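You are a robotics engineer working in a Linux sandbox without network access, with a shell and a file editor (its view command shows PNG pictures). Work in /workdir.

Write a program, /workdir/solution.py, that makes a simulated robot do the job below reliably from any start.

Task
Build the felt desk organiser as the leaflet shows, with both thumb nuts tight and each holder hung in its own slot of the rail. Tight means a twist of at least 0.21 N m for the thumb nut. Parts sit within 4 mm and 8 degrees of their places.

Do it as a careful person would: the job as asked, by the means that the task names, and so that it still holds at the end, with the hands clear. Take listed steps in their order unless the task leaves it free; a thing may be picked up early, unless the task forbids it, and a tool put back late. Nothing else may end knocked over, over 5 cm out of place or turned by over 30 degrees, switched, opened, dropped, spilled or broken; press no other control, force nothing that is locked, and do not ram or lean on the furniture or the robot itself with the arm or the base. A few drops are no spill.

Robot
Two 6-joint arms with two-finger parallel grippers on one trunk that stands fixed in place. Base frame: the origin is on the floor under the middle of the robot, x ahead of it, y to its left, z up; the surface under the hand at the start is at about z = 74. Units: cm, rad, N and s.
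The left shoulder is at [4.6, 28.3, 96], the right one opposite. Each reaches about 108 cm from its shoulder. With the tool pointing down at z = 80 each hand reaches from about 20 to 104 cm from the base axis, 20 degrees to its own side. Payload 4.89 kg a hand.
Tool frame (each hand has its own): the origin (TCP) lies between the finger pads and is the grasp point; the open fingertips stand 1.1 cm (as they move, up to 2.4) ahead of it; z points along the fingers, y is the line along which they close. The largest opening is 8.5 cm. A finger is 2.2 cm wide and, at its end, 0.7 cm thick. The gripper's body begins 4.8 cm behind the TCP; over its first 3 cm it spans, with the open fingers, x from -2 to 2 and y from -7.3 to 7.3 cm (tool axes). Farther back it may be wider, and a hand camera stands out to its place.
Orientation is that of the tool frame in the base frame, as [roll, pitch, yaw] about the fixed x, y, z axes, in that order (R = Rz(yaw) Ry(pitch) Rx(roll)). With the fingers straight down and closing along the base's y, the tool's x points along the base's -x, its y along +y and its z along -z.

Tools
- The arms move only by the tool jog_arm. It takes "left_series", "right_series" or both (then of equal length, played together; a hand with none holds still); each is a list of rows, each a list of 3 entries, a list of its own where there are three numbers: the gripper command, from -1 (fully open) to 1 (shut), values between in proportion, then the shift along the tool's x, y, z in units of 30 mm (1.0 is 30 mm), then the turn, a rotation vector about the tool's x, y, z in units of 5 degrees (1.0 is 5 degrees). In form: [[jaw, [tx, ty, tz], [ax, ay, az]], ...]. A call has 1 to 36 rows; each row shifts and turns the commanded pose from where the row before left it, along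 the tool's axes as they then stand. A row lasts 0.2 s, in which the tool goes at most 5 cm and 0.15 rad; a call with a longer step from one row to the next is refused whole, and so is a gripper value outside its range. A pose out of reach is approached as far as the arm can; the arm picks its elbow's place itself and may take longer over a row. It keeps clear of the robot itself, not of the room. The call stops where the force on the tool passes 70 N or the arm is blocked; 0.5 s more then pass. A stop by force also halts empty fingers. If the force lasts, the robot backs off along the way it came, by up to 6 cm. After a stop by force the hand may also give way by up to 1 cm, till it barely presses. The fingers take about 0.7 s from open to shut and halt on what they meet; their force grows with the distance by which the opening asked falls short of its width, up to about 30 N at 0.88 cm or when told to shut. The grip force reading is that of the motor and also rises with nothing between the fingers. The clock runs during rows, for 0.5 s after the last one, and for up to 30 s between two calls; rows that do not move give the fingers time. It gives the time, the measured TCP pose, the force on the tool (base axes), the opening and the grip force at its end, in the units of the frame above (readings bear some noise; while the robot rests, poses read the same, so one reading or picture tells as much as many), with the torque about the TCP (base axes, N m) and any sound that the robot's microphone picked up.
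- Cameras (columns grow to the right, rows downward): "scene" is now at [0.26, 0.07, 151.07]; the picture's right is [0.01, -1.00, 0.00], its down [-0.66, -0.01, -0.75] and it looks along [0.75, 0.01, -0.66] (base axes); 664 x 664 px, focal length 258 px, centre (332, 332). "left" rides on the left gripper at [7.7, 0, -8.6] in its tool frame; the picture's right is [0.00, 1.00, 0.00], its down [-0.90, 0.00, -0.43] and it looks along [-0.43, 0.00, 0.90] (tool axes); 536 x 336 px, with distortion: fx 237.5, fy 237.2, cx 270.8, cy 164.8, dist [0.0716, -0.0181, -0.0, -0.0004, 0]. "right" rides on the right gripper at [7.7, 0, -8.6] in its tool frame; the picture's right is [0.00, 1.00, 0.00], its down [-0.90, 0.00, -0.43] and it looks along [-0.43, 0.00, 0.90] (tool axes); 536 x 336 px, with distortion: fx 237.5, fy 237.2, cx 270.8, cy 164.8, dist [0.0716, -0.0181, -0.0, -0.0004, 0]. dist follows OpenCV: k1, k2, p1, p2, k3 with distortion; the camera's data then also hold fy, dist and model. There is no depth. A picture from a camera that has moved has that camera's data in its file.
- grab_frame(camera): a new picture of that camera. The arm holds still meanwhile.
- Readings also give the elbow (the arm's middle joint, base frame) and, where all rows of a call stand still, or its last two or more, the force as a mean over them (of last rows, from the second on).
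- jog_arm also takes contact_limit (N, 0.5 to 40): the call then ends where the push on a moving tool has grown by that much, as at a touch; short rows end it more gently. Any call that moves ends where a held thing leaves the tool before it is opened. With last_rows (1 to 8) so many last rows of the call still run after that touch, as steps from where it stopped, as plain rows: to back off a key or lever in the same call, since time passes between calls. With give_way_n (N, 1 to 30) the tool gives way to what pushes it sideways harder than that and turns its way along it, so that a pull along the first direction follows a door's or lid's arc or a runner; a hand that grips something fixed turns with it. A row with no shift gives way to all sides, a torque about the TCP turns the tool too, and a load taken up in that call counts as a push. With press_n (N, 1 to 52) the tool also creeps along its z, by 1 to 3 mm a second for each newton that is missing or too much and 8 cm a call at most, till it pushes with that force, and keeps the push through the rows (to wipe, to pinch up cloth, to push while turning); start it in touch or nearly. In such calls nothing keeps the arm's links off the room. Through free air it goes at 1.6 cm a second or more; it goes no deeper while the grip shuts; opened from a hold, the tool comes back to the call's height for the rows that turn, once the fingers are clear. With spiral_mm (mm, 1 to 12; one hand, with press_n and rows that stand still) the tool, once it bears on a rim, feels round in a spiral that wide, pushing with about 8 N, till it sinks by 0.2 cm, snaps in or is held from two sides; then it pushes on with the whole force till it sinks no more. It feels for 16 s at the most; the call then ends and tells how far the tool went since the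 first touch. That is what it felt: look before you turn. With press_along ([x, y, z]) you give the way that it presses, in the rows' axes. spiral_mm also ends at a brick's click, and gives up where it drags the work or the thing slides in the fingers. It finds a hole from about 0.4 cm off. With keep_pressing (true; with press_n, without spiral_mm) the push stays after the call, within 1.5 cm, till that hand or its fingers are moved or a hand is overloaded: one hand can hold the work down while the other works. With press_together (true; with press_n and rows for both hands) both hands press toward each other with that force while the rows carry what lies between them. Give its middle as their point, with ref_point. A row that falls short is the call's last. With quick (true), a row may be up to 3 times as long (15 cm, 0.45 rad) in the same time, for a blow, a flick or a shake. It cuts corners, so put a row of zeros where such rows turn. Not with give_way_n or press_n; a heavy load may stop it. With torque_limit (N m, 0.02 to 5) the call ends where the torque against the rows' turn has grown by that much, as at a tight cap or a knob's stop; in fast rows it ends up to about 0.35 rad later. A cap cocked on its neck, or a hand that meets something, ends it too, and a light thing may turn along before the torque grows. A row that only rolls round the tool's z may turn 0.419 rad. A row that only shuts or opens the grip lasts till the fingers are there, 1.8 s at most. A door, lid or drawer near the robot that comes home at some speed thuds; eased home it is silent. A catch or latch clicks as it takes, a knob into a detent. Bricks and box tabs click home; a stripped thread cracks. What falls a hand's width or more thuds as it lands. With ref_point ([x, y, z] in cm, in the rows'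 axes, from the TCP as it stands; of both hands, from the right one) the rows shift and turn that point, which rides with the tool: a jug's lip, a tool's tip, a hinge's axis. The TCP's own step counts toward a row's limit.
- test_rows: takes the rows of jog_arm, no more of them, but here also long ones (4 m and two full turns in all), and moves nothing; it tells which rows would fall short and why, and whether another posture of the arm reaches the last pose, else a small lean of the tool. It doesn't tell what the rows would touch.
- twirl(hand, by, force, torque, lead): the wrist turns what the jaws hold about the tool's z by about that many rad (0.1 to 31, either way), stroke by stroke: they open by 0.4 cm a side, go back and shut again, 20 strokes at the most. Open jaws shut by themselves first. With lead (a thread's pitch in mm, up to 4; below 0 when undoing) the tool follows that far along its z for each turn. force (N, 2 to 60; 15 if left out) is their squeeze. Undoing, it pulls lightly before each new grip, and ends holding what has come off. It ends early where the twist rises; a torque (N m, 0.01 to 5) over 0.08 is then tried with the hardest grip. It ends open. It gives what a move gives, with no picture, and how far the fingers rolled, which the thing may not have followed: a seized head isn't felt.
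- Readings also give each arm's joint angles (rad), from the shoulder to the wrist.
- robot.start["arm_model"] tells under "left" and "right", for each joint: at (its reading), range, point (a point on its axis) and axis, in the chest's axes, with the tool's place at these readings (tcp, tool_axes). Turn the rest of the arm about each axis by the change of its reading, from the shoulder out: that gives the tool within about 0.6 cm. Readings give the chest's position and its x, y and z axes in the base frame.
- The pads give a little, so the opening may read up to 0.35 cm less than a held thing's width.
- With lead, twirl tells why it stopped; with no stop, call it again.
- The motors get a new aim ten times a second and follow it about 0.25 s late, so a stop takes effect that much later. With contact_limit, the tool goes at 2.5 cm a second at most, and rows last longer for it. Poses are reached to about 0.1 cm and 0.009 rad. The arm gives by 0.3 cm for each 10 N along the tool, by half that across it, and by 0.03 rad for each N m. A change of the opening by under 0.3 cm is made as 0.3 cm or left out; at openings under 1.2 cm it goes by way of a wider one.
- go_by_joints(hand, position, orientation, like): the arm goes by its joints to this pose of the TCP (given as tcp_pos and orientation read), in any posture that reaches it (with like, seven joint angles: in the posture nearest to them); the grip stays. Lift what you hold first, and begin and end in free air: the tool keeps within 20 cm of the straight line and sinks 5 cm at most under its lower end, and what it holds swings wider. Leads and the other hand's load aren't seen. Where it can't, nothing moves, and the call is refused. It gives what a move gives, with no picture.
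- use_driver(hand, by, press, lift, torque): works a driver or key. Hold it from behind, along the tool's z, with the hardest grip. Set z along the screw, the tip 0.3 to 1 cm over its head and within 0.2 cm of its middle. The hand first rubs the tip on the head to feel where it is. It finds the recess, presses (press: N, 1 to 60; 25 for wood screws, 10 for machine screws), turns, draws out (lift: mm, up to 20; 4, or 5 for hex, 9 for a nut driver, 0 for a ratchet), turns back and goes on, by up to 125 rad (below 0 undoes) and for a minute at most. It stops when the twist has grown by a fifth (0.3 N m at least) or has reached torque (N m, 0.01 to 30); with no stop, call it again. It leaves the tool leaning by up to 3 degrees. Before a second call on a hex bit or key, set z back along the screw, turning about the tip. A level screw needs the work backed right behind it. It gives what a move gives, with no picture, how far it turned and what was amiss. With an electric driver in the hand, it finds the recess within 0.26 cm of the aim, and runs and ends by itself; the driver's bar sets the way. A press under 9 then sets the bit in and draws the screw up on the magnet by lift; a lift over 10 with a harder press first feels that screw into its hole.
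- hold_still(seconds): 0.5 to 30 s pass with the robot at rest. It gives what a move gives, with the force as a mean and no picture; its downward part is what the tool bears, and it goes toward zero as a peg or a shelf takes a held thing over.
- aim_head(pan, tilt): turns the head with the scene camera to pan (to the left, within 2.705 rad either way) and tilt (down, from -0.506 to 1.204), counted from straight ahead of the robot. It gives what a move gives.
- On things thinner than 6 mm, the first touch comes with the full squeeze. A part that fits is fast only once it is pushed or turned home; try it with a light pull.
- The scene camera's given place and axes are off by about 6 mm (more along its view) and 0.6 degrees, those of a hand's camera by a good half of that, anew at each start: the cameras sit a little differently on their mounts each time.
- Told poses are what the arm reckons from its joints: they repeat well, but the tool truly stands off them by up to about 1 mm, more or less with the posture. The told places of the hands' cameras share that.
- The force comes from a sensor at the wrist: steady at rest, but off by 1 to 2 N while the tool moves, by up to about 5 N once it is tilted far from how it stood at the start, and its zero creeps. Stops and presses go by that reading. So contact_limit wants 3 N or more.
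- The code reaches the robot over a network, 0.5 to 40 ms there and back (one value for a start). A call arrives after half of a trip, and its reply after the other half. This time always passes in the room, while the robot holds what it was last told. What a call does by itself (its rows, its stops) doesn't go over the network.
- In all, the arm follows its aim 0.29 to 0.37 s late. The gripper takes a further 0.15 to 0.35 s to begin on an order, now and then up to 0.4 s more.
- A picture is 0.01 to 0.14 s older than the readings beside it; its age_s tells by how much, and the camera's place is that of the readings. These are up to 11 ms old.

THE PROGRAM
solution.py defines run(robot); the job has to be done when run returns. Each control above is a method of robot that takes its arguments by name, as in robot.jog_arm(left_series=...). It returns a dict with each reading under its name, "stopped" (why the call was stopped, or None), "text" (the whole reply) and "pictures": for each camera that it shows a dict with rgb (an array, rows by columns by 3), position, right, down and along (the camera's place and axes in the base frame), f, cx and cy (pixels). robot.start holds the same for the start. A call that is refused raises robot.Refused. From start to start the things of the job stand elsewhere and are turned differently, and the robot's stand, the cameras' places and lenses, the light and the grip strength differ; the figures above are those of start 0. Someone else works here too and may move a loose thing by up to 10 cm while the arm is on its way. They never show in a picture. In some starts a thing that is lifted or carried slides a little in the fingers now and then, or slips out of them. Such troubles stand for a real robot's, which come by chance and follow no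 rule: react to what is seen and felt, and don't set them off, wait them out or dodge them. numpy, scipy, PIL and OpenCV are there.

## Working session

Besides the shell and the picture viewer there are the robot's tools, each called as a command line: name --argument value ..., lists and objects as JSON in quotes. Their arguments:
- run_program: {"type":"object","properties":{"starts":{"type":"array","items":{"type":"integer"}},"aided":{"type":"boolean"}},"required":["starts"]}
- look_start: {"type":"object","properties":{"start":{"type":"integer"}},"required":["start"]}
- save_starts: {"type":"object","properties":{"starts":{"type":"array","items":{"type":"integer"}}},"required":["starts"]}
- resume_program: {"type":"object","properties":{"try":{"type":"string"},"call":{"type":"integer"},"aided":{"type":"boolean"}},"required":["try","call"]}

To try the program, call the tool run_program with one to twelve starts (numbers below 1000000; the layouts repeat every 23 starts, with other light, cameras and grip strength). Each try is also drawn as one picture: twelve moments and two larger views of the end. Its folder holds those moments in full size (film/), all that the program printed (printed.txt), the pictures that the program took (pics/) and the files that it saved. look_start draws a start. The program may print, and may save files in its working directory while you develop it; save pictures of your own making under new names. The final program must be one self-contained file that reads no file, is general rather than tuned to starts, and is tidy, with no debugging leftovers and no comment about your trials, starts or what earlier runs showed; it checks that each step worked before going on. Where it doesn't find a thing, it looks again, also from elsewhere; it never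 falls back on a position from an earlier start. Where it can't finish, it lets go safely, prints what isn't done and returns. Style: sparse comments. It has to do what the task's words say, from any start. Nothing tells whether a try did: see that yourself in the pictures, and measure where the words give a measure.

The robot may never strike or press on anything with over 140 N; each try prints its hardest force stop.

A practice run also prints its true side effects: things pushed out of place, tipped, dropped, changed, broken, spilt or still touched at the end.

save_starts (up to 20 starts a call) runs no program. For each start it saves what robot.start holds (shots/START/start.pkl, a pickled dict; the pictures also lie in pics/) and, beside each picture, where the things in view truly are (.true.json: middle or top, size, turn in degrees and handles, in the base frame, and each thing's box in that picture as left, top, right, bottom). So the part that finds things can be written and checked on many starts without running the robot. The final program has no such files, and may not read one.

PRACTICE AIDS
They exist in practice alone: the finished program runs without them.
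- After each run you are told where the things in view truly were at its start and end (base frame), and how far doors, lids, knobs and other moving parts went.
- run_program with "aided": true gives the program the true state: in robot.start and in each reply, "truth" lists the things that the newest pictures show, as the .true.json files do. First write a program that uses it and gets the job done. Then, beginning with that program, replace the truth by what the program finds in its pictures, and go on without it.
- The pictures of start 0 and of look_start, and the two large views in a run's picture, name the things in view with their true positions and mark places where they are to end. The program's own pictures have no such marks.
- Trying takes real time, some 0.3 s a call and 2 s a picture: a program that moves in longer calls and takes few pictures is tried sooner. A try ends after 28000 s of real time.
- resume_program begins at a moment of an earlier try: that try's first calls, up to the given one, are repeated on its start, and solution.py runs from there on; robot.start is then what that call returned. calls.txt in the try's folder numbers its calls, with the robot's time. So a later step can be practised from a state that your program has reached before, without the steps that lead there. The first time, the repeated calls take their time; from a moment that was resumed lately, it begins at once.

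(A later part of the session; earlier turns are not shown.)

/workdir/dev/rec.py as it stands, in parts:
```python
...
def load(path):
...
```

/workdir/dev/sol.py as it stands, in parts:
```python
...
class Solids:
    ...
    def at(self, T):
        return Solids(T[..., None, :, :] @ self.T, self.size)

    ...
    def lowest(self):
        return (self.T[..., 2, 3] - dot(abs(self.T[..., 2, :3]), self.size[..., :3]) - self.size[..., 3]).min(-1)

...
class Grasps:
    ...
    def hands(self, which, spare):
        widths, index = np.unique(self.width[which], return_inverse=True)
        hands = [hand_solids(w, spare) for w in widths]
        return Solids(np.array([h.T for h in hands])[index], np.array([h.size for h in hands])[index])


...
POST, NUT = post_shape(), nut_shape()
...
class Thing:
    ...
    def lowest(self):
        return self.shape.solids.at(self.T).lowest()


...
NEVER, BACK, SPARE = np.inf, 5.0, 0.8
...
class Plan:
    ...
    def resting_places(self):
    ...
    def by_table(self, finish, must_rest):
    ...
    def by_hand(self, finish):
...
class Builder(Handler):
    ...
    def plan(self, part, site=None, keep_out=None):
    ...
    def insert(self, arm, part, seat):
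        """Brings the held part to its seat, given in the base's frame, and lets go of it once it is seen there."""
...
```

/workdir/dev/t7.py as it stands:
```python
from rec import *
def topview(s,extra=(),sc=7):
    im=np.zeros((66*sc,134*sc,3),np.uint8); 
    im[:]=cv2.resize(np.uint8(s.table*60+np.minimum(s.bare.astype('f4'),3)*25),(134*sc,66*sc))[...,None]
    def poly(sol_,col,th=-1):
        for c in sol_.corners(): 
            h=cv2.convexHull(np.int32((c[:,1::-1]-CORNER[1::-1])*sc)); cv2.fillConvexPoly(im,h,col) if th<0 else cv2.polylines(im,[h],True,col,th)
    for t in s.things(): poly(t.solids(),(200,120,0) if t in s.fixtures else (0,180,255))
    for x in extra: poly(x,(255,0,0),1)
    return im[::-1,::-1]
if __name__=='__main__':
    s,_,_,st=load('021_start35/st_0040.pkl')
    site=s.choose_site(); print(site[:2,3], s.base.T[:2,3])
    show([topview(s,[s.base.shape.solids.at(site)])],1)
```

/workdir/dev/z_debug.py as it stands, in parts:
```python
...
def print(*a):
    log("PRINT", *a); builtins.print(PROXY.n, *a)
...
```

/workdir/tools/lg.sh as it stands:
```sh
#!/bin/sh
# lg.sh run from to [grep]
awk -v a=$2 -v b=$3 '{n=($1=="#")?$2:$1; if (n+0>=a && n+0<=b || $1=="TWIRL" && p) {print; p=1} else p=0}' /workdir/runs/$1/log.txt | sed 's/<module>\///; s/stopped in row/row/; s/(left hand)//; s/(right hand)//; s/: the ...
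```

View /workdir/runs/029_start54/film.png

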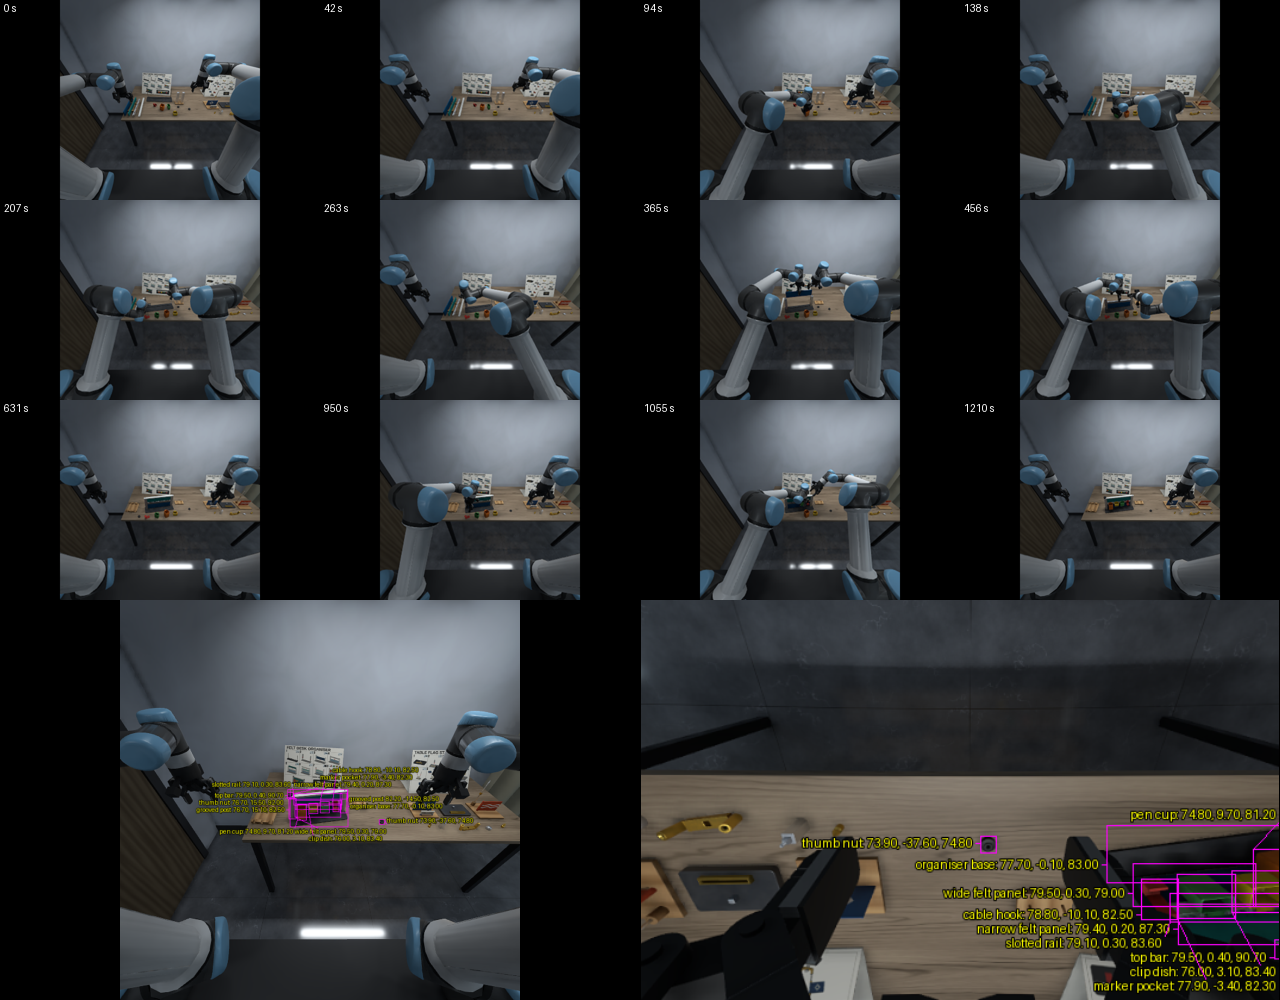

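```bash
cd /workdir/dev; cat why.py; cat rec.py; ls ../runs/029_start54/st_04*
```

```text
from fake import *
from t7 import topview,show
def setup(k):
    r=Fake(k); b=FB(r,k); sol.print=lambda *a:None
    b.overview=lambda:[0]*12
    b.survey(); return b
def why(b,p,n=8):
    g=p.shape.grasps
    for a in b.arms:
        tools=lowered(p.T)[:,None]@g.T; tools=np.concatenate([tools,tools[-1:]@pose(-BACK*Z)])
        st=strain(a,tools).max(0); w=np.flatnonzero(st<NEVER)
        if len(w): w=w[g.hands(w,SPARE).at(tools[1,w]).lowest()>TABLE+.1]
        print(p.name,a.name,'reach',len(w),'of',len(st))
        if len(w):
            G={t.name+str(i):np.minimum(g.hands(w,SPARE).at(tools[:,w]).gap(t.solids()),a.links(tools[:,w]).gap(t.solids())-1).min(0) for i,t in enumerate(b.things(p))}
            G['top']=a.links(tools[:,w]).gap(TOP).min(0)-1
            for i in np.argsort(st[w]+g.poor[w])[:n]: print('    ',round(st[w[i]]+g.poor[w[i]],1),tools[1,w[i],:3,2].round(2),tools[1,w[i],:3,0].round(2),{n:round(float(v[i]),1) for n,v in G.items() if v[i]<.5})
if __name__=='__main__':
    ims=[]
    for k,name in ((7,'cable hook'),(5,'pen cup'),(15,'cable hook'),(10,'top bar')):
        b=setup(k); ims.append(topview(b,sc=6)); print(k); why(b,b.parts[name])
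    show(ims,2)
from data import *
import sol
START=pickle.load(open('/workdir/shots/0/start.pkl','rb'))
def load(path):
    st=pickle.load(open(path if path[0]=='/' else '/workdir/runs/'+path,'rb'))
    class R: start=START
    s=Builder(R)
    for n,(T,lost) in st['parts'].items(): s.parts[n].T,s.parts[n].lost=T,lost
    s.base.mounted=[s.parts[n] for n in st['mounted']]
    s.fixtures=[Thing(n,{"leaflet":LEAFLET,"peg holder":PEG_HOLDER,"slotted holder":SLOTTED_HOLDER}.get(n) or fixture_shape(b),T) for n,T,b in st['fixtures']]
    s.table,s.bare,s.site=st['table'],st['bare'],st['site']
    for a,(e,w,asked,part,hold,span,T,width,*_) in zip(s.arms,st['arms']):
        a.camera.error,a.camera.wood,a.asked,a.part,a.hold,a.span,a.T,a.aim,a.width=e,w,asked,s.parts.get(part),hold,span,T,T,width
    for a in s.arms:
        if a.part: a.grip(a.part,inv(a.hold),a.span)
    shots=[]
    for told,png,focal,centre,lens,right,wood,aT,aS in st.get('shots',[]):
        pic=dict(right=told[:3,0],down=told[:3,1],along=told[:3,2],position=told[:3,3],rgb=cv2.imdecode(png,1),f=focal[0],fy=focal[1],cx=centre[0],cy=centre[1],dist=lens)
        h=Shot(pic,s.arms[right].camera,Solids(aT,aS)); h.wood=wood; shots.append(h)
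    return s,s.parts.get(st.get('part')),shots,st
def true_of(part,truth):
    key=part.name.split()[-1] if part.shape in(POST,NUT) else part.name
    c=[(t,place(part.T,TN[t['name']][1])-t['centre']) for t in truth or [] if TN.get(t['name'],[0])[0]==key]
    return min(c,key=lambda x:norm(x[1])) if c else (None,np.full(3,np.nan))
def zoom(shot,things,others,centre,size,px=500,dots=True):
    half=float(np.clip(size*237/norm(shot.eye-centre),15,200)); sc=px/2/half
    o=shot.project(np.array([centre],float))[0][0].round()-half
    im=cv2.warpAffine((255*(shot.image/255)**.7).astype('uint8'),np.array([[sc,0,-o[0]*sc],[0,sc,-o[1]*sc]],float),(px,px),flags=cv2.INTER_CUBIC)
    for t in things if dots else []:
        for f in sightings(t,[shot],others+solids_of([x for x in things if x is not t]),1.5):
            for q,off,g in zip((f.uv-o)*sc,f.offset,f.strength):
                cv2.circle(im,(int(q[0]*16),int(q[1]*16)),20,(0,255,0) if g>6 and abs(off)<.8 else (255,0,255),-1,cv2.LINE_AA,4)
    return im[::-1,::-1] if shot.R[2,1]>0 else im
def show(ims,cols): grid(ims,cols,'/workdir/view/a.png')
def ortho(h,T,o,u,v,ru,rv,sc=45,gamma=.8):
    a,b=np.meshgrid(ru[0]+np.arange(int((ru[1]-ru[0])*sc))/sc,rv[1]-np.arange(int((rv[1]-rv[0])*sc))/sc)
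    P=carry(T,(np.array(o)+a[...,None]*u+b[...,None]*v).reshape(-1,3)); uv=h.project(P)[0].reshape(a.shape+(2,))
    im=sample(h.image,uv[...,0],uv[...,1],cv2.INTER_CUBIC).clip(0,255); im=(255*(im/255)**gamma).astype('uint8').copy()
    for x in range(int(np.ceil(ru[0])),int(ru[1])+1):
        for y in range(int(np.ceil(rv[0])),int(rv[1])+1): cv2.circle(im,(int((x-ru[0])*sc),int((rv[1]-y)*sc)),1+(y==0 or x%5==0),(0,255,255),-1)
    return im
../runs/029_start54/st_0406.pkl
../runs/029_start54/st_0439.pkl
../runs/029_start54/st_0441.pkl
../runs/029_start54/st_0464.pkl
```

```bash
cd /workdir/dev; export OMP_NUM_THREADS=1 OPENBLAS_NUM_THREADS=1; cat > /tmp/q.py <<'E'
import sys; sys.path.insert(0,'/workdir/dev')
from rec import *
b,_,_,st=load('029_start54/st_0439.pkl')
p=b.parts['second nut']; print(p.T.round(2))
g=NUT.grasps; print(len(g.T))
base=g.T[:len(g.T)//6]
for i,r in enumerate(NUT.rests):
    T=r@g.T; low=g.hands(slice(None),SPARE).at(T).lowest()
    ok=low>0.1
    print(i,sorted({(int(round(np.degrees(np.arccos(-t[2,2].clip(-1,1))))),int(round(np.degrees(np.arccos(-u[2,2].clip(-1,1))))),round(float(q),1)) for t,u,q in zip(g.T[ok],T[ok],g.poor[ok])}))
pl=b.plan(p); print(pl.cost,pl.start.min(1),pl.ends.min((1,2)))
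fin=pl.ends.min(1)+pl.holding
print(pl.by_table(fin,False)[0],pl.by_hand(fin)[0], len(pl.resting_places()[0]))
E
timeout 300 python /tmp/q.py
```

```text
[[  0.22   0.98   0.    73.85]
 [  0.98  -0.22  -0.   -37.56]
 [ -0.     0.    -1.    75.6 ]
 [  0.     0.     0.     1.  ]]
564
0 [(0, 0, 1.2), (0, 0, 1.3), (0, 0, 2.0), (15, 15, 1.2), (15, 15, 2.1), (30, 30, 1.4), (30, 30, 2.2), (45, 45, 1.9), (45, 45, 2.3)]
1 [(165, 15, 1.7), (180, 0, 1.4)]
2 [(30, 60, 1.4), (30, 60, 2.2), (45, 45, 1.9), (45, 45, 2.3), (60, 30, 1.2), (60, 30, 1.3), (60, 30, 2.3), (75, 15, 1.2), (75, 15, 1.4), (75, 15, 2.4), (90, 0, 1.3), (90, 0, 1.4), (90, 0, 2.4), (90, 30, 2.4), (105, 15, 1.2), (105, 15, 1.4), (120, 30, 1.2), (120, 30, 1.3), (135, 45, 1.3), (135, 45, 1.4)]
inf [           inf 6.16173779e-14] [           inf 1.04060094e-10]
inf inf 188
```

```bash
cd /workdir; for r in runs/02[1-9]*; do [ -f $r/log.txt ] && grep -B1 -A400 "slipped out" $r/log.txt | awk -v r=$r '/slipped out/{print r, prev; print "   ",$0; want=1} /^# [0-9]+ confirm/{if(want){print "   ",$0; want=0}} {prev=$0}' ; done | cut -c1-170 | sed 's/F\[.*STOP/STOP/; s/the held thing left the tool; the commanded pose is now the measured one//' | head -90
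```

```text
runs/021_start26   564 t1166 look_from/travel l p[69.13, 7.68, 101.18] STOP stopped in row 9 (right hand): the held thing le
    # 564 PRINT the second nut slipped out of the right hand
    # 667 confirm base False leaning True at [62.7, 31.0, 92.1] merit 0.04 err[-5.94, 81.32, 90.52] yaw-116.3/68.0 tilt83.6/106
runs/021_start35   130 t249 insert/travel r p[82.25, 2.57, 113.3] STOP stopped in row 34 (right hand): the held thing left 
    # 130 PRINT the second post slipped out of the right hand
    # 151 confirm second post True leaning False at [82.3, 3.4, 82.6] merit 0.60 err[0.1, 0.08, 0.07] yaw75.3/76.0 tilt0.0/0
runs/024_start33   254 t469 insert/travel l p[84.69, 12.0, 85.48] STOP stopped in row 6 (left hand): the held thing left the to
    # 254 PRINT the rail slipped out of the left hand
    # 273 confirm rail 0.42 leaning False at [84.4, 16.8, 76.5] merit 0.42 err[0.16, 0.26, 0.41] yaw164.8/165.0 tilt0.0/10
runs/024_start33   366 t650 insert/travel l p[85.0, 11.44, 99.1] STOP stopped in row 14 (left hand): the held thing left the too
    # 366 PRINT the top bar slipped out of the left hand
    # 385 confirm top bar 0.66 leaning False at [86.5, 13.8, 74.5] merit 0.66 err[0.07, -0.01, 0.0] yaw-168.7/-169.0 tilt0.0/0
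runs/024_start33   550 t1335 insert/travel l p[72.86, 16.11, 97.96] STOP stopped in row 13 (left hand): the held thing left 
    # 550 PRINT the cable hook slipped out of the left hand
    # 571 confirm cable hook 0.53 leaning False at [66.7, 27.8, 75.4] merit 0.53 err[-0.0, 0.06, -0.01] yaw127.2/147.0 tilt90.0/90
runs/029_start47   141 t255 enter/lower r p[72.02, -22.87, 106.74] STOP stopped in row 6 (right hand): the held thing left th
    # 141 PRINT the first post slipped out of the right hand
    # 160 confirm first post 0.61 leaning False at [71.9, -22.7, 82.6] merit 0.61 err[0.06, 0.02, 0.08] yaw92.2/92.0 tilt0.0/0
runs/029_start47   479 t1174 insert/travel l p[78.08, 13.34, 90.54] STOP stopped in row 14 (left hand): the held thing left 
    # 479 PRINT the cable hook slipped out of the left hand
    # 498 confirm cable hook 0.57 leaning False at [72.1, 21.6, 75.4] merit 0.57 err[0.06, 0.12, -0.01] yaw153.2/-60.0 tilt90.0/90
runs/029_start47   525 t1243 insert/travel l p[69.87, 18.58, 94.77] STOP stopped in row 8 (left hand): the held thing left th
    # 525 PRINT the cable hook slipped out of the left hand
    # 545 confirm cable hook 0.61 leaning False at [75.8, 8.3, 76.6] merit 0.61 err[0.13, 0.07, -0.02] yaw-149.6/-149.0 tilt90.0/90
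runs/029_start54   420 t890 insert/travel r p[77.43, -33.04, 81.93] STOP stopped in row 6 (right hand): the held thing left the
    # 420 PRINT the second nut slipped out of the right hand
    # 439 confirm second nut 0.47 leaning False at [73.9, -37.6, 74.8] merit 0.47 err[-0.05, 0.04, -0.0] yaw77.5/-78.0 tilt180.0/180
runs/029_start59   368 t623 set_down/travel r p[64.9, -18.37, 87.52] STOP stopped in row 18 (right hand): the held thing left
    # 368 PRINT the first nut slipped out of the right hand
    # 470 confirm first nut 0.26 leaning False at [59.8, 3.8, 75.4] merit 0.26 err[-5.31, 44.38, 0.6] yaw5.9/-101.0 tilt90.0/0
runs/029_start60   328 t560 insert/travel l p[82.82, 21.21, 77.98] STOP stopped in row 1 (left hand): the held thing left the
    # 328 PRINT the top bar slipped out of the left hand
    # 347 confirm top bar 0.62 leaning False at [79.9, 21.1, 74.5] merit 0.62 err[-0.06, -0.08, -0.0] yaw-178.6/1.0 tilt0.0/0
runs/029_start60   539 t1241 insert/travel r p[71.87, -26.81, 90.6] STOP stopped in row 6 (right hand): the held thing left
    # 539 PRINT the marker pocket slipped out of the right hand
    # 558 confirm marker pocket 0.53 leaning False at [72.3, -30.3, 75.4] merit 0.53 err[0.0, -0.05, -0.04] yaw6.3/6.0 tilt90.0/90
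runs/029_start63   603 t1388 insert/travel r p[70.67, -39.64, 93.79] STOP stopped in row 6 (right hand): the held thing left t
    # 603 PRINT the pen cup slipped out of the right hand
    # 622 confirm pen cup 0.59 leaning False at [70.5, -40.2, 77.7] merit 0.59 err[-0.08, -0.05, 0.05] yaw2.1/3.0 tilt0.0/0
runs/029_start63   633 t1427 insert/travel r p[70.6, -40.44, 95.23] STOP stopped in row 6 (right hand): the held thing left t
    # 633 PRINT the pen cup slipped out of the right hand
    # 652 confirm pen cup 0.63 leaning False at [70.6, -40.2, 77.8] merit 0.63 err[-0.03, -0.06, 0.05] yaw2.7/3.0 tilt0.0/0
```

```bash
cd /workdir; tools/lg.sh 029_start62 275 378 | grep -v TEST | sed 's/base moved[^e]*e[^e]*err/B err/' | cut -c1-230 | head -70
```

```text
# 279 refit rail n3 seen [0.77,0.62] moved [0.03,-0.1,-0.06] 0.0deg err[0.06,-0.1,-0.07] yaw103.5/104.0 tilt0.1/0 B err[0.08,0.02,0.05] yaw103.6/103.0 tilt0.0/0 off [-0.08,0.01,8.83] 0.1
  280 t489 mount_all/insert l p[70.61,-14.2,95.42] F[-0.1,0.0,-1.7] M[-0.01,-0.03,0.01] w1.68
  281 t491 enter/feel l p[70.61,-14.2,95.42] F[-0.6,0.1,-1.6] M[-0.02,-0.1,0.01] w1.68
  282 t492 enter/settle l p[70.59,-14.29,95.01] F[0.4,0.1,-1.7] M[-0.02,0.03,0.02] w1.68
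  283 t493 enter/settle l p[70.73,-14.29,95.08] F[0.1,-0.1,-1.5] M[0.0,-0.01,0.0] w1.68
  284 t494 enter/settle l p[70.63,-14.28,95.04] F[0.5,-0.5,-1.6] M[0.06,0.05,0.0] w1.68
  285 t497 enter/lower l p[70.69,-14.3,93.96] F[0.3,-0.3,-1.2] M[0.05,0.0,0.01] w1.68
  286 t499 insert/enter l p[70.52,-13.98,93.95] F[1.2,-1.9,-1.4] M[0.09,-0.09,-0.15] w1.68
  287 t504 enter/lower l p[70.55,-14.08,93.46] F[2.1,-3.8,0.0] M[0.08,-0.04,-0.16] w1.68
  288 t506 enter/feel l p[70.55,-14.08,93.45] F[2.1,-3.8,0.2] M[0.07,-0.05,-0.18] w1.68
  289 t510 seat_down/lower l p[70.58,-14.08,87.35] F[3.1,-5.6,2.3] M[-0.21,-0.09,-0.06] w1.68
  290 t512 insert/seat_down l p[70.57,-14.08,86.66] F[2.0,-3.9,2.5] M[-0.44,-0.08,-0.03] w1.68
# 294 refit rail n2 seen [0.66,0.62] moved [-0.04,0.16,0.06] 3.4deg err[-0.04,0.05,-0.01] yaw103.0/103.0 tilt2.8/3 B err[0.02,-0.04,0.05] yaw103.6/103.0 tilt0.0/0 off [0.24,-0.03,0.09] 2.9
  295 t516 let_go/jaws l p[70.61,-14.08,86.62] F[0.6,0.0,-0.5] M[-0.02,0.06,0.01] w2.44
  296 t518 let_go/back_off l p[70.49,-13.88,91.4] F[0.1,0.2,-0.8] M[-0.04,0.0,-0.01] w2.44
# 298 refit rail n2 seen [0.68,0.59] moved [0.03,-0.03,-0.06] 3.7deg err[-0.01,0.02,0.03] yaw102.5/103.0 tilt1.7/1 B err[0.03,-0.04,0.05] yaw103.5/103.0 tilt0.0/0 off [0.2,-0.04,0.03] 2.0
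# 298 PRINT the rail is not yet in its place
# 298 plan rail left mount cost 1.2 tool z[0.03,-0.0,-1.0] x[0.22,-0.98,0.01] at [0.0,-0.4,3.8]
  302 t523 take/travel l p[69.95,-14.0,96.53] F[0.1,0.2,-0.7] M[-0.04,0.01,0.0] w2.44
  303 t524 take/jaws l p[69.95,-13.99,96.58] F[0.2,0.0,-0.3] M[-0.02,0.02,-0.01] w4.65
# 304 refit rail n1 seen [0.46] moved [0.02,0.01,0.01] 0.1deg err[0.02,0.04,0.03] yaw102.6/103.0 tilt1.7/1
  305 t526 mount_all/take l p[70.45,-14.07,91.61] F[0.2,-0.1,-0.2] M[0.01,0.0,0.02] w4.65
  306 t529 mount_all/take l p[70.53,-14.12,86.53] F[0.4,0.1,0.1] M[-0.01,0.04,0.02] w4.65
# 307 refit rail n1 seen [0.52] moved [0.07,-0.02,0.01] 0.1deg err[0.09,0.01,0.04] yaw102.7/103.0 tilt1.7/1
  308 t531 take/jaws l p[70.55,-14.11,86.55] F[1.2,-0.4,0.3] M[-0.01,-0.04,0.16] w1.72
  309 t532 insert/seat_down l p[70.55,-14.11,86.55] F[0.3,0.6,0.8] M[-0.07,-0.06,0.21] w1.72
# 313 refit rail n2 seen [0.72,0.6] moved [-0.01,0.03,0.03] 0.1deg err[0.04,0.02,0.05] yaw102.6/103.0 tilt1.7/0 B err[0.06,-0.11,0.05] yaw103.2/103.0 tilt0.0/0 off [0.26,-0.07,0.05] 1.8
  314 t538 let_go/jaws l p[70.56,-14.11,86.55] F[-0.4,0.2,0.0] M[-0.03,-0.07,0.02] w2.44
  315 t540 let_go/back_off l p[70.39,-14.11,91.62] F[0.0,-0.2,-1.0] M[0.02,-0.02,-0.01] w2.44
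# 317 refit rail n2 seen [0.71,0.67] moved [0.02,0.02,-0.0] 0.3deg err[0.06,0.04,0.05] yaw102.9/103.0 tilt1.8/0 B err[0.06,-0.11,0.05] yaw103.2/103.0 tilt0.0/0 off [0.28,-0.09,0.05] 1.8
# 317 PRINT the rail is not yet in its place
# 317 plan rail left mount cost 1.2 tool z[0.03,0.0,-1.0] x[0.22,-0.97,0.0] at [0.0,-0.4,3.8]
  321 t546 take/travel l p[70.05,-14.08,96.56] F[-0.2,-0.6,-0.6] M[0.08,-0.05,-0.01] w2.44
  322 t547 take/jaws l p[70.05,-14.08,96.6] F[0.1,-0.3,-0.6] M[0.04,-0.01,0.0] w4.65
# 323 refit rail n1 seen [0.67] moved [-0.0,0.01,0.02] 0.3deg err[0.05,0.06,0.07] yaw103.0/103.0 tilt1.8/0
  324 t549 mount_all/take l p[70.44,-14.07,91.59] F[0.1,0.1,-0.1] M[-0.02,0.0,0.01] w4.65
  325 t552 mount_all/take l p[70.68,-14.01,86.67] F[-0.1,0.3,-0.2] M[-0.06,-0.03,0.01] w4.65
# 326 refit rail n1 seen [0.61] moved [0.0,0.08,0.0] 0.3deg err[0.05,0.14,0.08] yaw102.7/103.0 tilt1.8/0
  327 t553 take/settle l p[70.56,-13.99,86.58] F[0.4,0.1,0.1] M[-0.01,0.02,0.02] w4.65
  328 t554 take/jaws l p[70.56,-13.99,86.58] F[0.0,-0.2,0.1] M[0.02,-0.01,0.06] w1.72
  329 t555 insert/seat_down l p[70.56,-13.99,86.58] F[0.2,0.0,0.2] M[-0.02,0.02,0.07] w1.72
# 333 refit rail n2 seen [0.74,0.64] moved [0.02,-0.09,-0.04] 0.2deg err[0.07,0.04,0.02] yaw102.7/103.0 tilt1.9/0 B err[0.03,-0.02,0.05] yaw103.3/103.0 tilt0.0/0 off [0.18,-0.11,0.02] 2.0
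  334 t560 let_go/jaws l p[70.56,-13.99,86.58] F[0.1,0.0,0.3] M[0.0,-0.02,0.02] w2.44
  335 t562 let_go/back_off l p[70.4,-14.08,91.64] F[-0.2,0.0,-0.5] M[0.0,-0.05,-0.01] w2.44
# 337 refit rail n2 seen [0.74,0.59] moved [0.01,0.06,-0.22] 0.3deg err[0.08,0.11,-0.2] yaw103.0/103.0 tilt1.9/0 B err[0.02,-0.02,0.05] yaw103.3/103.0 tilt0.0/0 off [0.24,-0.15,-0.2] 1.9
# 337 PRINT the rail is not yet in its place
# 337 plan rail left mount cost 1.2 tool z[0.03,0.01,-1.0] x[0.22,-0.97,0.0] at [0.0,-0.4,3.8]
  341 t567 take/travel l p[70.06,-13.96,96.43] F[0.2,0.0,0.0] M[-0.01,0.01,-0.01] w2.44
  342 t568 take/jaws l p[70.04,-13.95,96.35] F[-0.1,0.0,-0.3] M[-0.01,-0.04,0.0] w4.65
# 343 refit rail n1 seen [0.53] moved [0.0,-0.01,0.0] 0.0deg err[0.08,0.1,-0.2] yaw103.0/103.0 tilt1.9/0
  344 t570 mount_all/take l p[70.5,-14.08,91.34] F[-0.4,0.0,-0.2] M[-0.02,-0.08,0.02] w4.65
  345 t573 mount_all/take l p[70.57,-14.01,86.37] F[-0.1,-0.1,0.1] M[0.01,-0.02,0.01] w4.65
# 346 refit rail n1 seen [0.37] moved [0.01,0.01,0.0] 0.1deg err[0.09,0.11,-0.19] yaw103.0/103.0 tilt1.9/0
  347 t575 take/jaws l p[70.58,-14.01,86.37] F[0.4,-0.2,0.4] M[0.02,0.04,0.05] w1.72
  348 t576 insert/seat_down l p[70.6,-14.0,86.54] F[0.1,-0.2,-1.6] M[0.02,0.0,0.05] w1.72
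# 352 refit rail n2 seen [0.74,0.6] moved [0.01,-0.06,0.18] 0.3deg err[0.09,0.06,0.0] yaw102.7/103.0 tilt1.9/0 B err[0.05,0.01,0.05] yaw103.3/103.0 tilt0.0/0 off [0.17,-0.12,0.2] 2.0
  353 t581 let_go/jaws l p[70.59,-14.01,86.62] F[0.1,-0.3,-0.2] M[0.03,-0.01,0.0] w2.44
  354 t583 let_go/back_off l p[70.38,-14.05,91.6] F[-0.1,0.3,-0.7] M[-0.05,-0.04,-0.01] w2.44
# 356 refit rail n2 seen [0.75,0.6] moved [0.0,-0.02,-0.18] 0.3deg err[-0.01,0.05,0.02] yaw103.0/103.0 tilt1.9/0 B err[0.03,0.0,0.05] yaw103.3/103.0 tilt0.0/0 off [0.16,-0.13,0.02] 1.9
# 356 PRINT the rail is not yet in its place
# 356 plan rail left mount cost 1.2 tool z[0.03,0.0,-1.0] x[0.23,-0.97,0.0] at [0.0,-0.4,3.8]
  360 t588 take/travel l p[70.15,-14.02,96.58] F[-0.1,0.1,-0.9] M[-0.02,-0.04,-0.01] w2.44
  361 t589 take/jaws l p[70.14,-14.02,96.6] F[-0.1,-0.2,-0.8] M[0.01,-0.04,-0.01] w4.65
# 362 refit rail n1 seen [0.65] moved [0.01,0.03,0.05] 0.2deg err[0.0,0.07,0.07] yaw103.2/103.0 tilt1.9/0
  363 t591 mount_all/take l p[70.39,-14.1,91.59] F[-0.1,-0.1,0.1] M[0.01,-0.02,0.02] w4.65
  364 t594 mount_all/take l p[70.58,-14.09,86.61] F[0.0,0.2,0.1] M[-0.05,-0.03,0.03] w4.65
# 365 refit rail n1 seen [0.66] moved [0.0,-0.03,0.1] 0.4deg err[0.0,0.04,0.17] yaw102.9/103.0 tilt2.0/0
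  366 t595 take/jaws l p[70.59,-14.1,86.62] F[0.3,0.2,0.3] M[-0.04,0.01,0.01] w1.68
  367 t596 insert/seat_down l p[70.59,-14.09,86.62] F[0.0,0.1,0.2] M[-0.01,-0.02,0.01] w1.68
# 371 refit rail n2 seen [0.64,0.68] moved [-0.01,0.01,-0.07] 0.6deg err[0.06,0.05,0.02] yaw103.1/103.0 tilt1.7/0 B err[0.08,0.04,0.05] yaw103.2/103.0 tilt0.0/0 off [0.14,-0.05,0.02] 1.7
```

```bash
cd /workdir; tools/lg.sh 029_start52 378 412 | grep -v TEST | sed 's/base moved[^e]*e[^e]*err/B err/' | cut -c1-230 | head -40; echo;  tools/lg.sh 029_start62 515 556 | grep -v TEST | sed 's/base moved[^e]*e[^e]*err/B err/' | cut -c1-230 | head -50
```

```text
# 379 refit second nut n3 seen [0.52,0.6] moved [0.03,-0.05,-0.04] 0.2deg err[0.08,-0.11,-0.09] yaw-89.4/36.0 tilt0.2/1 B err[0.0,0.16,0.05] yaw-89.7/-90.0 tilt0.0/0 off [0.23,0.14,2.12] 0.3
  380 t851 mount_all/insert r p[81.92,-15.96,96.31] F[0.0,0.6,-0.4] M[-0.09,-0.02,-0.03] w2.79
  381 t852 enter/feel r p[81.94,-15.97,96.31] F[0.0,0.5,-0.5] M[-0.07,-0.01,-0.04] w2.79
  382 t853 enter/settle r p[81.84,-15.88,95.4] F[-0.4,0.4,1.0] M[-0.06,-0.05,0.01] w2.79
  383 t854 enter/settle r p[81.94,-15.99,95.38] F[-0.6,0.0,0.2] M[-0.01,-0.08,-0.01] w2.79
  384 t855 enter/settle r p[81.94,-15.87,95.35] F[-0.3,0.1,-0.3] M[-0.01,-0.03,-0.01] w2.79
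  385 t858 insert/enter r p[81.97,-15.92,94.86] F[0.2,-0.4,1.4] M[-0.02,0.0,0.0] w2.79 STOP row 10  limit
  386 t860 is_caught/is_caught r p[81.93,-15.89,95.42] F[0.2,0.0,0.2] M[0.02,0.01,-0.02] w2.79
  387 t861 is_caught/is_caught r p[81.94,-15.89,94.87] F[0.1,-0.1,-0.2] M[0.01,0.0,-0.01] w2.79
# 387 caught False [-0.03,0.03,0.81]
  388 t863 insert/enter r p[81.94,-15.95,94.62] F[-0.7,-0.1,-2.6] M[-0.01,-0.16,-0.03] w2.73 STOP row 7  limit
  389 t866 is_caught/is_caught r p[81.96,-15.94,95.36] F[-0.7,-0.6,0.0] M[0.1,-0.08,-0.03] w2.73
  390 t867 is_caught/is_caught r p[81.92,-15.96,94.61] F[-1.7,-0.2,0.3] M[-0.03,-0.13,-0.02] w2.73 STOP row 4  limit
# 390 caught False [0.04,0.0,0.55]
  391 t869 give_up/draw_out r p[81.93,-15.96,94.6] F[-1.6,-0.2,1.1] M[0.0,-0.08,-0.01] w2.73 STOP row 3  limit
  392 t870 give_up/draw_out r p[81.93,-15.96,94.6] F[-0.4,0.1,0.4] M[-0.03,-0.09,0.0] w2.73
  393 t871 let_go/jaws r p[81.93,-15.96,94.61] F[-0.7,-0.1,0.6] M[0.02,-0.09,-0.01] w3.63
  394 t873 let_go/back_off r p[81.94,-15.87,99.6] F[-0.1,-0.9,-0.1] M[0.13,0.0,-0.04] w3.63
# 394 PRINT the second nut did not come free
# 403 confirm second nut 0.65 leaning True at [82.0,-16.1,92.6] merit 0.65 err[0.1,0.01,-0.03] yaw-89.6/46.0 tilt1.4/0
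# 403 plan second nut right mount cost 1.9 tool z[0.02,0.02,-1.0] x[0.01,-1.0,-0.02] at [0.0,0.0,2.8]
  405 t893 take/travel r p[80.8,-17.1,103.13] F[-0.1,-0.6,0.4] M[0.09,0.0,0.0] w8.53
  406 t896 take/travel r p[81.77,-16.23,104.7] F[-0.5,0.0,0.0] M[-0.03,-0.07,-0.02] w8.53
  407 t897 take/jaws r p[81.77,-16.23,104.7] F[-0.6,0.0,0.4] M[-0.02,-0.09,-0.02] w5.84
# 408 refit second nut n1 seen [0.8] moved [-0.04,0.03,0.0] 0.1deg err[0.06,0.03,-0.03] yaw-89.6/46.0 tilt1.4/0
  409 t899 mount_all/take r p[81.78,-16.17,99.61] F[0.0,-0.8,0.2] M[0.1,0.01,0.0] w5.84
  410 t902 mount_all/take r p[81.94,-16.06,94.55] F[0.0,-0.3,0.1] M[0.06,0.0,0.0] w5.84
# 411 refit second nut n1 seen [0.71] moved [-0.06,0.03,0.0] 0.1deg err[0.0,0.06,-0.02] yaw-89.6/46.0 tilt1.4/0
  412 t905 take/jaws r p[81.91,-16.07,94.56] F[0.2,-0.6,0.9] M[0.13,0.04,0.03] w2.73

  515 t1002 lift/draw_out r p[82.01,-53.72,78.37] F[0.4,-0.6,-1.4] M[0.06,0.05,0.01] w2.71
  517 t1009 insert/travel r p[66.63,0.9,96.26] F[0.1,-0.6,-0.8] M[0.07,0.01,0.01] w2.71
# 524 refit second nut n3 seen [0.66,0.65] moved [0.02,-0.22,-0.25] 0.3deg err[0.05,-0.23,-0.22] yaw-16.6/58.0 tilt0.4/0 B err[0.02,0.08,0.05] yaw103.3/103.0 tilt0.0/0 off [-0.22,0.05,1.98] 0.4
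  525 t1019 mount_all/insert r p[66.64,1.1,96.44] F[0.4,-0.1,-1.5] M[0.0,0.04,0.01] w2.71
  526 t1021 enter/feel r p[66.64,1.09,96.44] F[0.4,-0.4,-1.4] M[0.04,0.06,0.01] w2.71
  527 t1022 enter/settle r p[66.63,1.19,95.58] F[0.6,-0.8,-0.4] M[0.09,0.09,0.03] w2.71
  528 t1025 insert/enter r p[66.66,1.17,94.96] F[-0.1,-0.9,0.5] M[0.11,0.0,0.02] w2.71 STOP row 12  limit
  529 t1027 is_caught/is_caught r p[66.65,1.17,95.5] F[0.1,-0.1,-1.2] M[-0.01,0.01,0.0] w2.71
  530 t1028 is_caught/is_caught r p[66.62,1.2,95.01] F[0.4,-0.4,-0.5] M[0.05,0.05,0.02] w2.71
# 530 caught False [0.08,-0.01,0.73]
  531 t1030 insert/enter r p[66.66,1.1,94.95] F[0.7,-0.4,0.5] M[0.04,0.08,0.02] w2.71 STOP row 7  limit
  532 t1033 is_caught/is_caught r p[66.64,1.08,95.5] F[0.5,-1.0,-1.5] M[0.12,0.08,0.0] w2.71
  533 t1034 is_caught/is_caught r p[66.65,1.15,95.0] F[0.5,-0.8,-1.3] M[0.09,0.07,0.02] w2.71
# 533 caught False [0.02,-0.02,0.72]
  534 t1035 give_up/draw_out r p[66.63,1.16,96.47] F[-0.2,-0.7,-1.8] M[0.08,-0.03,0.0] w2.71
# 534 PRINT the second nut did not go in
# 534 plan second nut right mount cost 0.2 tool z[-0.01,-0.01,-1.0] x[-0.23,0.97,-0.0] at [-0.1,0.2,3.1]
  536 t1044 insert/travel r p[66.59,0.71,99.44] F[0.0,-0.3,-1.3] M[0.03,-0.01,0.02] w2.71
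  537 t1045 insert/travel r p[66.63,0.72,96.44] F[0.5,-0.4,-1.1] M[0.04,0.07,0.02] w2.71
# 544 refit second nut n3 seen [0.65,0.58] moved [-0.05,-0.13,0.19] 1.3deg err[-0.04,0.02,-0.04] yaw163.0/-123.0 tilt1.3/0 B err[0.05,0.01,0.05] yaw103.4/103.0 tilt0.0/0 off [0.03,0.08,2.36] 1.4
  545 t1056 mount_all/insert r p[66.69,0.71,96.33] F[0.2,-1.1,-1.1] M[0.12,0.02,0.01] w2.71
  546 t1057 enter/feel r p[66.7,0.71,96.33] F[0.3,-0.9,-1.0] M[0.11,0.04,0.01] w2.71
  547 t1058 enter/settle r p[66.76,0.74,95.37] F[0.2,-0.4,-0.7] M[0.03,0.02,0.01] w2.71
  548 t1061 insert/enter r p[66.76,0.69,94.65] F[0.7,-0.8,-0.4] M[0.08,0.17,-0.02] w2.71 STOP row 10  limit
  549 t1062 is_caught/is_caught r p[66.76,0.7,94.67] F[0.0,-0.7,-0.5] M[0.08,0.0,-0.01] w2.71 STOP row 5  limit
  550 t1063 is_caught/is_caught r p[66.77,0.69,94.65] F[-0.1,-0.6,-0.8] M[0.05,-0.02,0.02] w2.71
# 550 caught True [-0.07,-0.04,0.57]
  551 t1134 insert/tighten r p[66.77,0.77,94.37] F[0.2,-0.8,-0.6] M[0.08,0.02,0.02] w4.12
TWIRL clock: 1133.6 | fingers rolled: 19.722 | strokes: 7
  552 t1202 insert/tighten r p[66.79,0.76,94.22] F[-0.1,-0.5,-1.0] M[0.06,-0.02,0.01] w4.12
TWIRL clock: 1201.6 | fingers rolled: 15.708 | strokes: 6
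  553 t1237 insert/tighten r p[66.78,0.75,94.15] F[0.0,-0.5,-1.0] M[0.06,0.01,0.02] w4.12 STOP the twist at the wrist rose to the torque asked for
TWIRL clock: 1237.2 | fingers rolled: 3.508 | strokes: 4 | stopped: the twist at the wrist rose to the torque asked for
  554 t1251 insert/tighten r p[66.79,0.75,94.14] F[0.3,-1.1,-1.3] M[0.14,0.07,0.02] w4.12 STOP the twist at the wrist rose to the torque asked for
TWIRL clock: 1250.6 | fingers rolled: 0.0 | strokes: 2 | stopped: the twist at the wrist rose to the torque asked for
# 555 refit second nut n1 seen [0.67,0.73] moved [0.05,-0.07,0.01] 0.2deg err[-0.0,-0.06,0.01] yaw103.6/158.0 tilt0.0/0 B err[0.12,-0.04,0.05] yaw103.6/103.0 tilt0.0/0 off [-0.01,-0.02,0.01] 0.0
  556 t1256 let_go/jaws r p[66.79,0.75,94.15] F[0.0,-1.0,-1.6] M[0.13,0.03,0.02] w3.63
```

```bash
cd /workdir; for s in 47 48 52 54 60 62 63; do echo $s; grep "^# .* refit" runs/029_start$s/log.txt | tail -4 | sed 's/base moved[^e]*e[^e]*err/B err/' | cut -c1-200; done
```

```text
47
# 776 refit cable hook n3 seen [0.57, 0.62] moved [-0.12, -0.09, -0.02] 0.6deg err[-0.01, 0.05, 0.16] yaw89.6/90.0 tilt3.3/4 B err[0.11, -0.02, 0.05] yaw90.2/90.0 tilt0.0/0 off [-0.09, 0.03, -0.24] 3.
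# 776 refit marker pocket n3 seen [0.62, 0.69] moved [0.06, 0.01, -0.13] 0.7deg err[0.04, -0.03, 0.07] yaw90.3/90.0 tilt4.0/4 B err[0.1, -0.02, 0.05] yaw90.2/90.0 tilt0.0/0 off [0.01, 0.02, -0.29] 4.0
# 776 refit clip dish n3 seen [0.65, 0.67] moved [-0.04, -0.01, -0.12] 0.9deg err[0.01, -0.05, 0.05] yaw90.0/90.0 tilt3.9/4 B err[0.11, -0.02, 0.05] yaw90.2/90.0 tilt0.0/0 off [0.05, -0.04, -0.35] 3.9
# 776 refit pen cup n3 seen [0.66, 0.62] moved [0.01, -0.03, -0.08] 0.4deg err[0.1, -0.08, 0.08] yaw90.6/90.0 tilt3.7/4 B err[0.11, -0.02, 0.05] yaw90.2/90.0 tilt0.0/0 off [-0.02, 0.1, -0.38] 3.8
48
# 591 refit cable hook n3 seen [0.54, 0.72] moved [0.02, 0.04, -0.02] 0.6deg err[0.05, 0.03, 0.08] yaw88.7/89.0 tilt4.3/4 B err[0.09, 0.02, 0.05] yaw88.7/89.0 tilt0.0/0 off [0.07, 0.12, -0.23] 4.3
# 591 refit marker pocket n3 seen [0.62, 0.61] moved [0.02, 0.08, -0.16] 0.7deg err[0.02, 0.05, 0.04] yaw88.8/89.0 tilt3.9/4 B err[0.09, 0.02, 0.05] yaw88.7/89.0 tilt0.0/0 off [-0.04, 0.12, -0.22] 3.9
# 591 refit clip dish n3 seen [0.63, 0.65] moved [0.03, 0.06, -0.05] 0.2deg err[0.08, -0.04, 0.09] yaw88.7/89.0 tilt2.7/4 B err[0.09, 0.01, 0.05] yaw88.7/89.0 tilt0.0/0 off [0.05, -0.02, -0.21] 2.7
# 591 refit pen cup n3 seen [0.66, 0.6] moved [0.06, 0.04, -0.11] 1.1deg err[0.07, -0.04, -0.03] yaw88.8/89.0 tilt4.0/4 B err[0.08, 0.02, 0.05] yaw88.7/89.0 tilt0.0/0 off [0.12, 0.13, -0.28] 4.0
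52
# 596 refit cable hook n3 seen [0.61, 0.72] moved [-0.03, -0.05, -0.34] 1.1deg err[0.05, -0.05, 0.0] yaw-89.7/-90.0 tilt3.2/4 B err[0.04, 0.02, 0.05] yaw-89.6/-90.0 tilt0.0/0 off [0.12, 0.08, -0.39] 3
# 596 refit marker pocket n3 seen [0.66, 0.73] moved [0.07, 0.09, 0.1] 1.2deg err[0.07, -0.02, 0.12] yaw-89.2/-90.0 tilt3.9/4 B err[0.04, 0.02, 0.05] yaw-89.6/-90.0 tilt0.0/0 off [-0.14, 0.07, -0.33] 
# 596 refit clip dish n3 seen [0.69, 0.78] moved [0.07, -0.04, -0.13] 0.2deg err[0.05, 0.02, 0.14] yaw-89.4/-90.0 tilt4.2/4 B err[0.04, 0.02, 0.05] yaw-89.6/-90.0 tilt0.0/0 off [-0.02, -0.01, -0.37] 4
# 596 refit pen cup n3 seen [0.7, 0.7] moved [-0.0, 0.01, 0.01] 0.1deg err[0.05, 0.03, 0.06] yaw-89.6/-90.0 tilt3.8/4 B err[0.04, 0.02, 0.05] yaw-89.6/-90.0 tilt0.0/0 off [0.03, 0.13, -0.39] 3.8
54
# 632 refit cable hook n3 seen [0.63, 0.73] moved [0.0, 0.02, -0.24] 1.0deg err[-0.01, 0.06, 0.01] yaw-79.4/-79.0 tilt3.7/4 B err[-0.08, 0.17, 0.05] yaw-79.5/-80.0 tilt0.0/0 off [0.0, 0.06, -0.39] 3.7
# 632 refit marker pocket n3 seen [0.7, 0.78] moved [-0.05, -0.01, -0.04] 0.2deg err[-0.09, 0.08, 0.02] yaw-79.6/-79.0 tilt4.2/4 B err[-0.08, 0.17, 0.05] yaw-79.5/-80.0 tilt0.0/0 off [-0.01, 0.04, -0.
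# 632 refit clip dish n3 seen [0.72, 0.77] moved [0.01, -0.02, -0.08] 0.3deg err[-0.12, 0.1, 0.07] yaw-79.2/-79.0 tilt3.9/4 B err[-0.08, 0.18, 0.05] yaw-79.5/-80.0 tilt0.0/0 off [-0.0, -0.09, -0.34] 3
# 632 refit pen cup n3 seen [0.76, 0.71] moved [0.09, 0.03, -0.03] 0.4deg err[-0.1, 0.08, 0.1] yaw-79.0/-79.0 tilt4.1/4 B err[-0.09, 0.17, 0.05] yaw-79.4/-80.0 tilt0.0/0 off [0.07, 0.08, -0.36] 4.2
60
# 696 refit cable hook n3 seen [0.48, 0.71] moved [0.01, -0.21, -0.21] 1.7deg err[-0.05, -0.07, 0.07] yaw-88.9/-89.0 tilt4.3/4 B err[-0.13, -0.09, 0.05] yaw-89.0/-89.0 tilt0.0/0 off [0.12, 0.05, -0.34
# 696 refit marker pocket n3 seen [0.54, 0.66] moved [-0.0, -0.09, -0.22] 1.1deg err[-0.18, -0.04, 0.06] yaw-89.8/-89.0 tilt4.2/4 B err[-0.15, -0.05, 0.05] yaw-89.0/-89.0 tilt0.0/0 off [0.1, 0.08, -0.
# 696 refit clip dish n3 seen [0.62, 0.68] moved [0.04, -0.09, -0.32] 0.4deg err[-0.19, -0.09, 0.09] yaw-89.9/-89.0 tilt4.4/4 B err[-0.15, -0.03, 0.05] yaw-89.0/-89.0 tilt0.0/0 off [0.11, -0.03, -0.32
# 696 refit pen cup n3 seen [0.65, 0.64] moved [0.04, -0.02, -0.05] 1.3deg err[-0.14, -0.1, 0.01] yaw-89.0/-89.0 tilt4.4/4 B err[-0.15, -0.04, 0.05] yaw-89.0/-89.0 tilt0.0/0 off [0.09, 0.14, -0.35] 4.
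62
# 730 refit cable hook n3 seen [0.55, 0.73] moved [0.05, -0.05, -0.14] 0.1deg err[-0.05, 0.01, 0.06] yaw104.0/103.0 tilt3.6/4 B err[0.05, -0.0, 0.05] yaw103.6/103.0 tilt0.0/0 off [0.08, 0.03, -0.34] 3
# 730 refit marker pocket n3 seen [0.61, 0.68] moved [0.02, -0.02, -0.05] 0.2deg err[0.07, -0.06, 0.04] yaw103.3/103.0 tilt3.4/4 B err[0.05, -0.0, 0.05] yaw103.6/103.0 tilt0.0/0 off [0.06, 0.04, -0.31
# 730 refit clip dish n3 seen [0.64, 0.59] moved [-0.0, 0.05, -0.05] 0.4deg err[0.06, -0.1, 0.05] yaw103.0/103.0 tilt3.9/4 B err[0.05, -0.01, 0.05] yaw103.6/103.0 tilt0.0/0 off [0.15, -0.04, -0.35] 4.
# 730 refit pen cup n3 seen [0.7, 0.59] moved [0.01, 0.13, -0.04] 0.4deg err[0.08, -0.12, 0.01] yaw103.4/103.0 tilt3.6/4 B err[0.04, -0.02, 0.05] yaw103.5/103.0 tilt0.0/0 off [0.13, 0.12, -0.45] 3.6
63
# 706 refit cable hook n3 seen [0.49, 0.61] moved [0.05, -0.06, -0.26] 1.9deg err[-0.05, -0.12, 0.03] yaw-90.7/-90.0 tilt4.2/4 B err[-0.17, -0.17, 0.05] yaw-90.1/-90.0 tilt0.0/0 off [0.0, 0.09, -0.38]
# 706 refit marker pocket n3 seen [0.56, 0.65] moved [-0.06, -0.04, -0.0] 0.4deg err[-0.06, -0.11, 0.06] yaw-90.3/-90.0 tilt2.6/4 B err[-0.17, -0.16, 0.05] yaw-90.1/-90.0 tilt0.0/0 off [0.06, 0.08, -0
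# 706 refit clip dish n3 seen [0.59, 0.66] moved [0.11, -0.05, -0.12] 0.4deg err[-0.08, -0.11, 0.09] yaw-89.9/-90.0 tilt4.6/4 B err[-0.17, -0.16, 0.05] yaw-90.1/-90.0 tilt0.0/0 off [0.13, -0.06, -0.32
# 706 refit pen cup n3 seen [0.62, 0.57] moved [0.12, -0.01, -0.1] 1.3deg err[-0.1, -0.1, 0.03] yaw-90.8/-90.0 tilt4.2/4 B err[-0.18, -0.16, 0.05] yaw-90.1/-90.0 tilt0.0/0 off [0.09, 0.11, -0.33] 4.3
```

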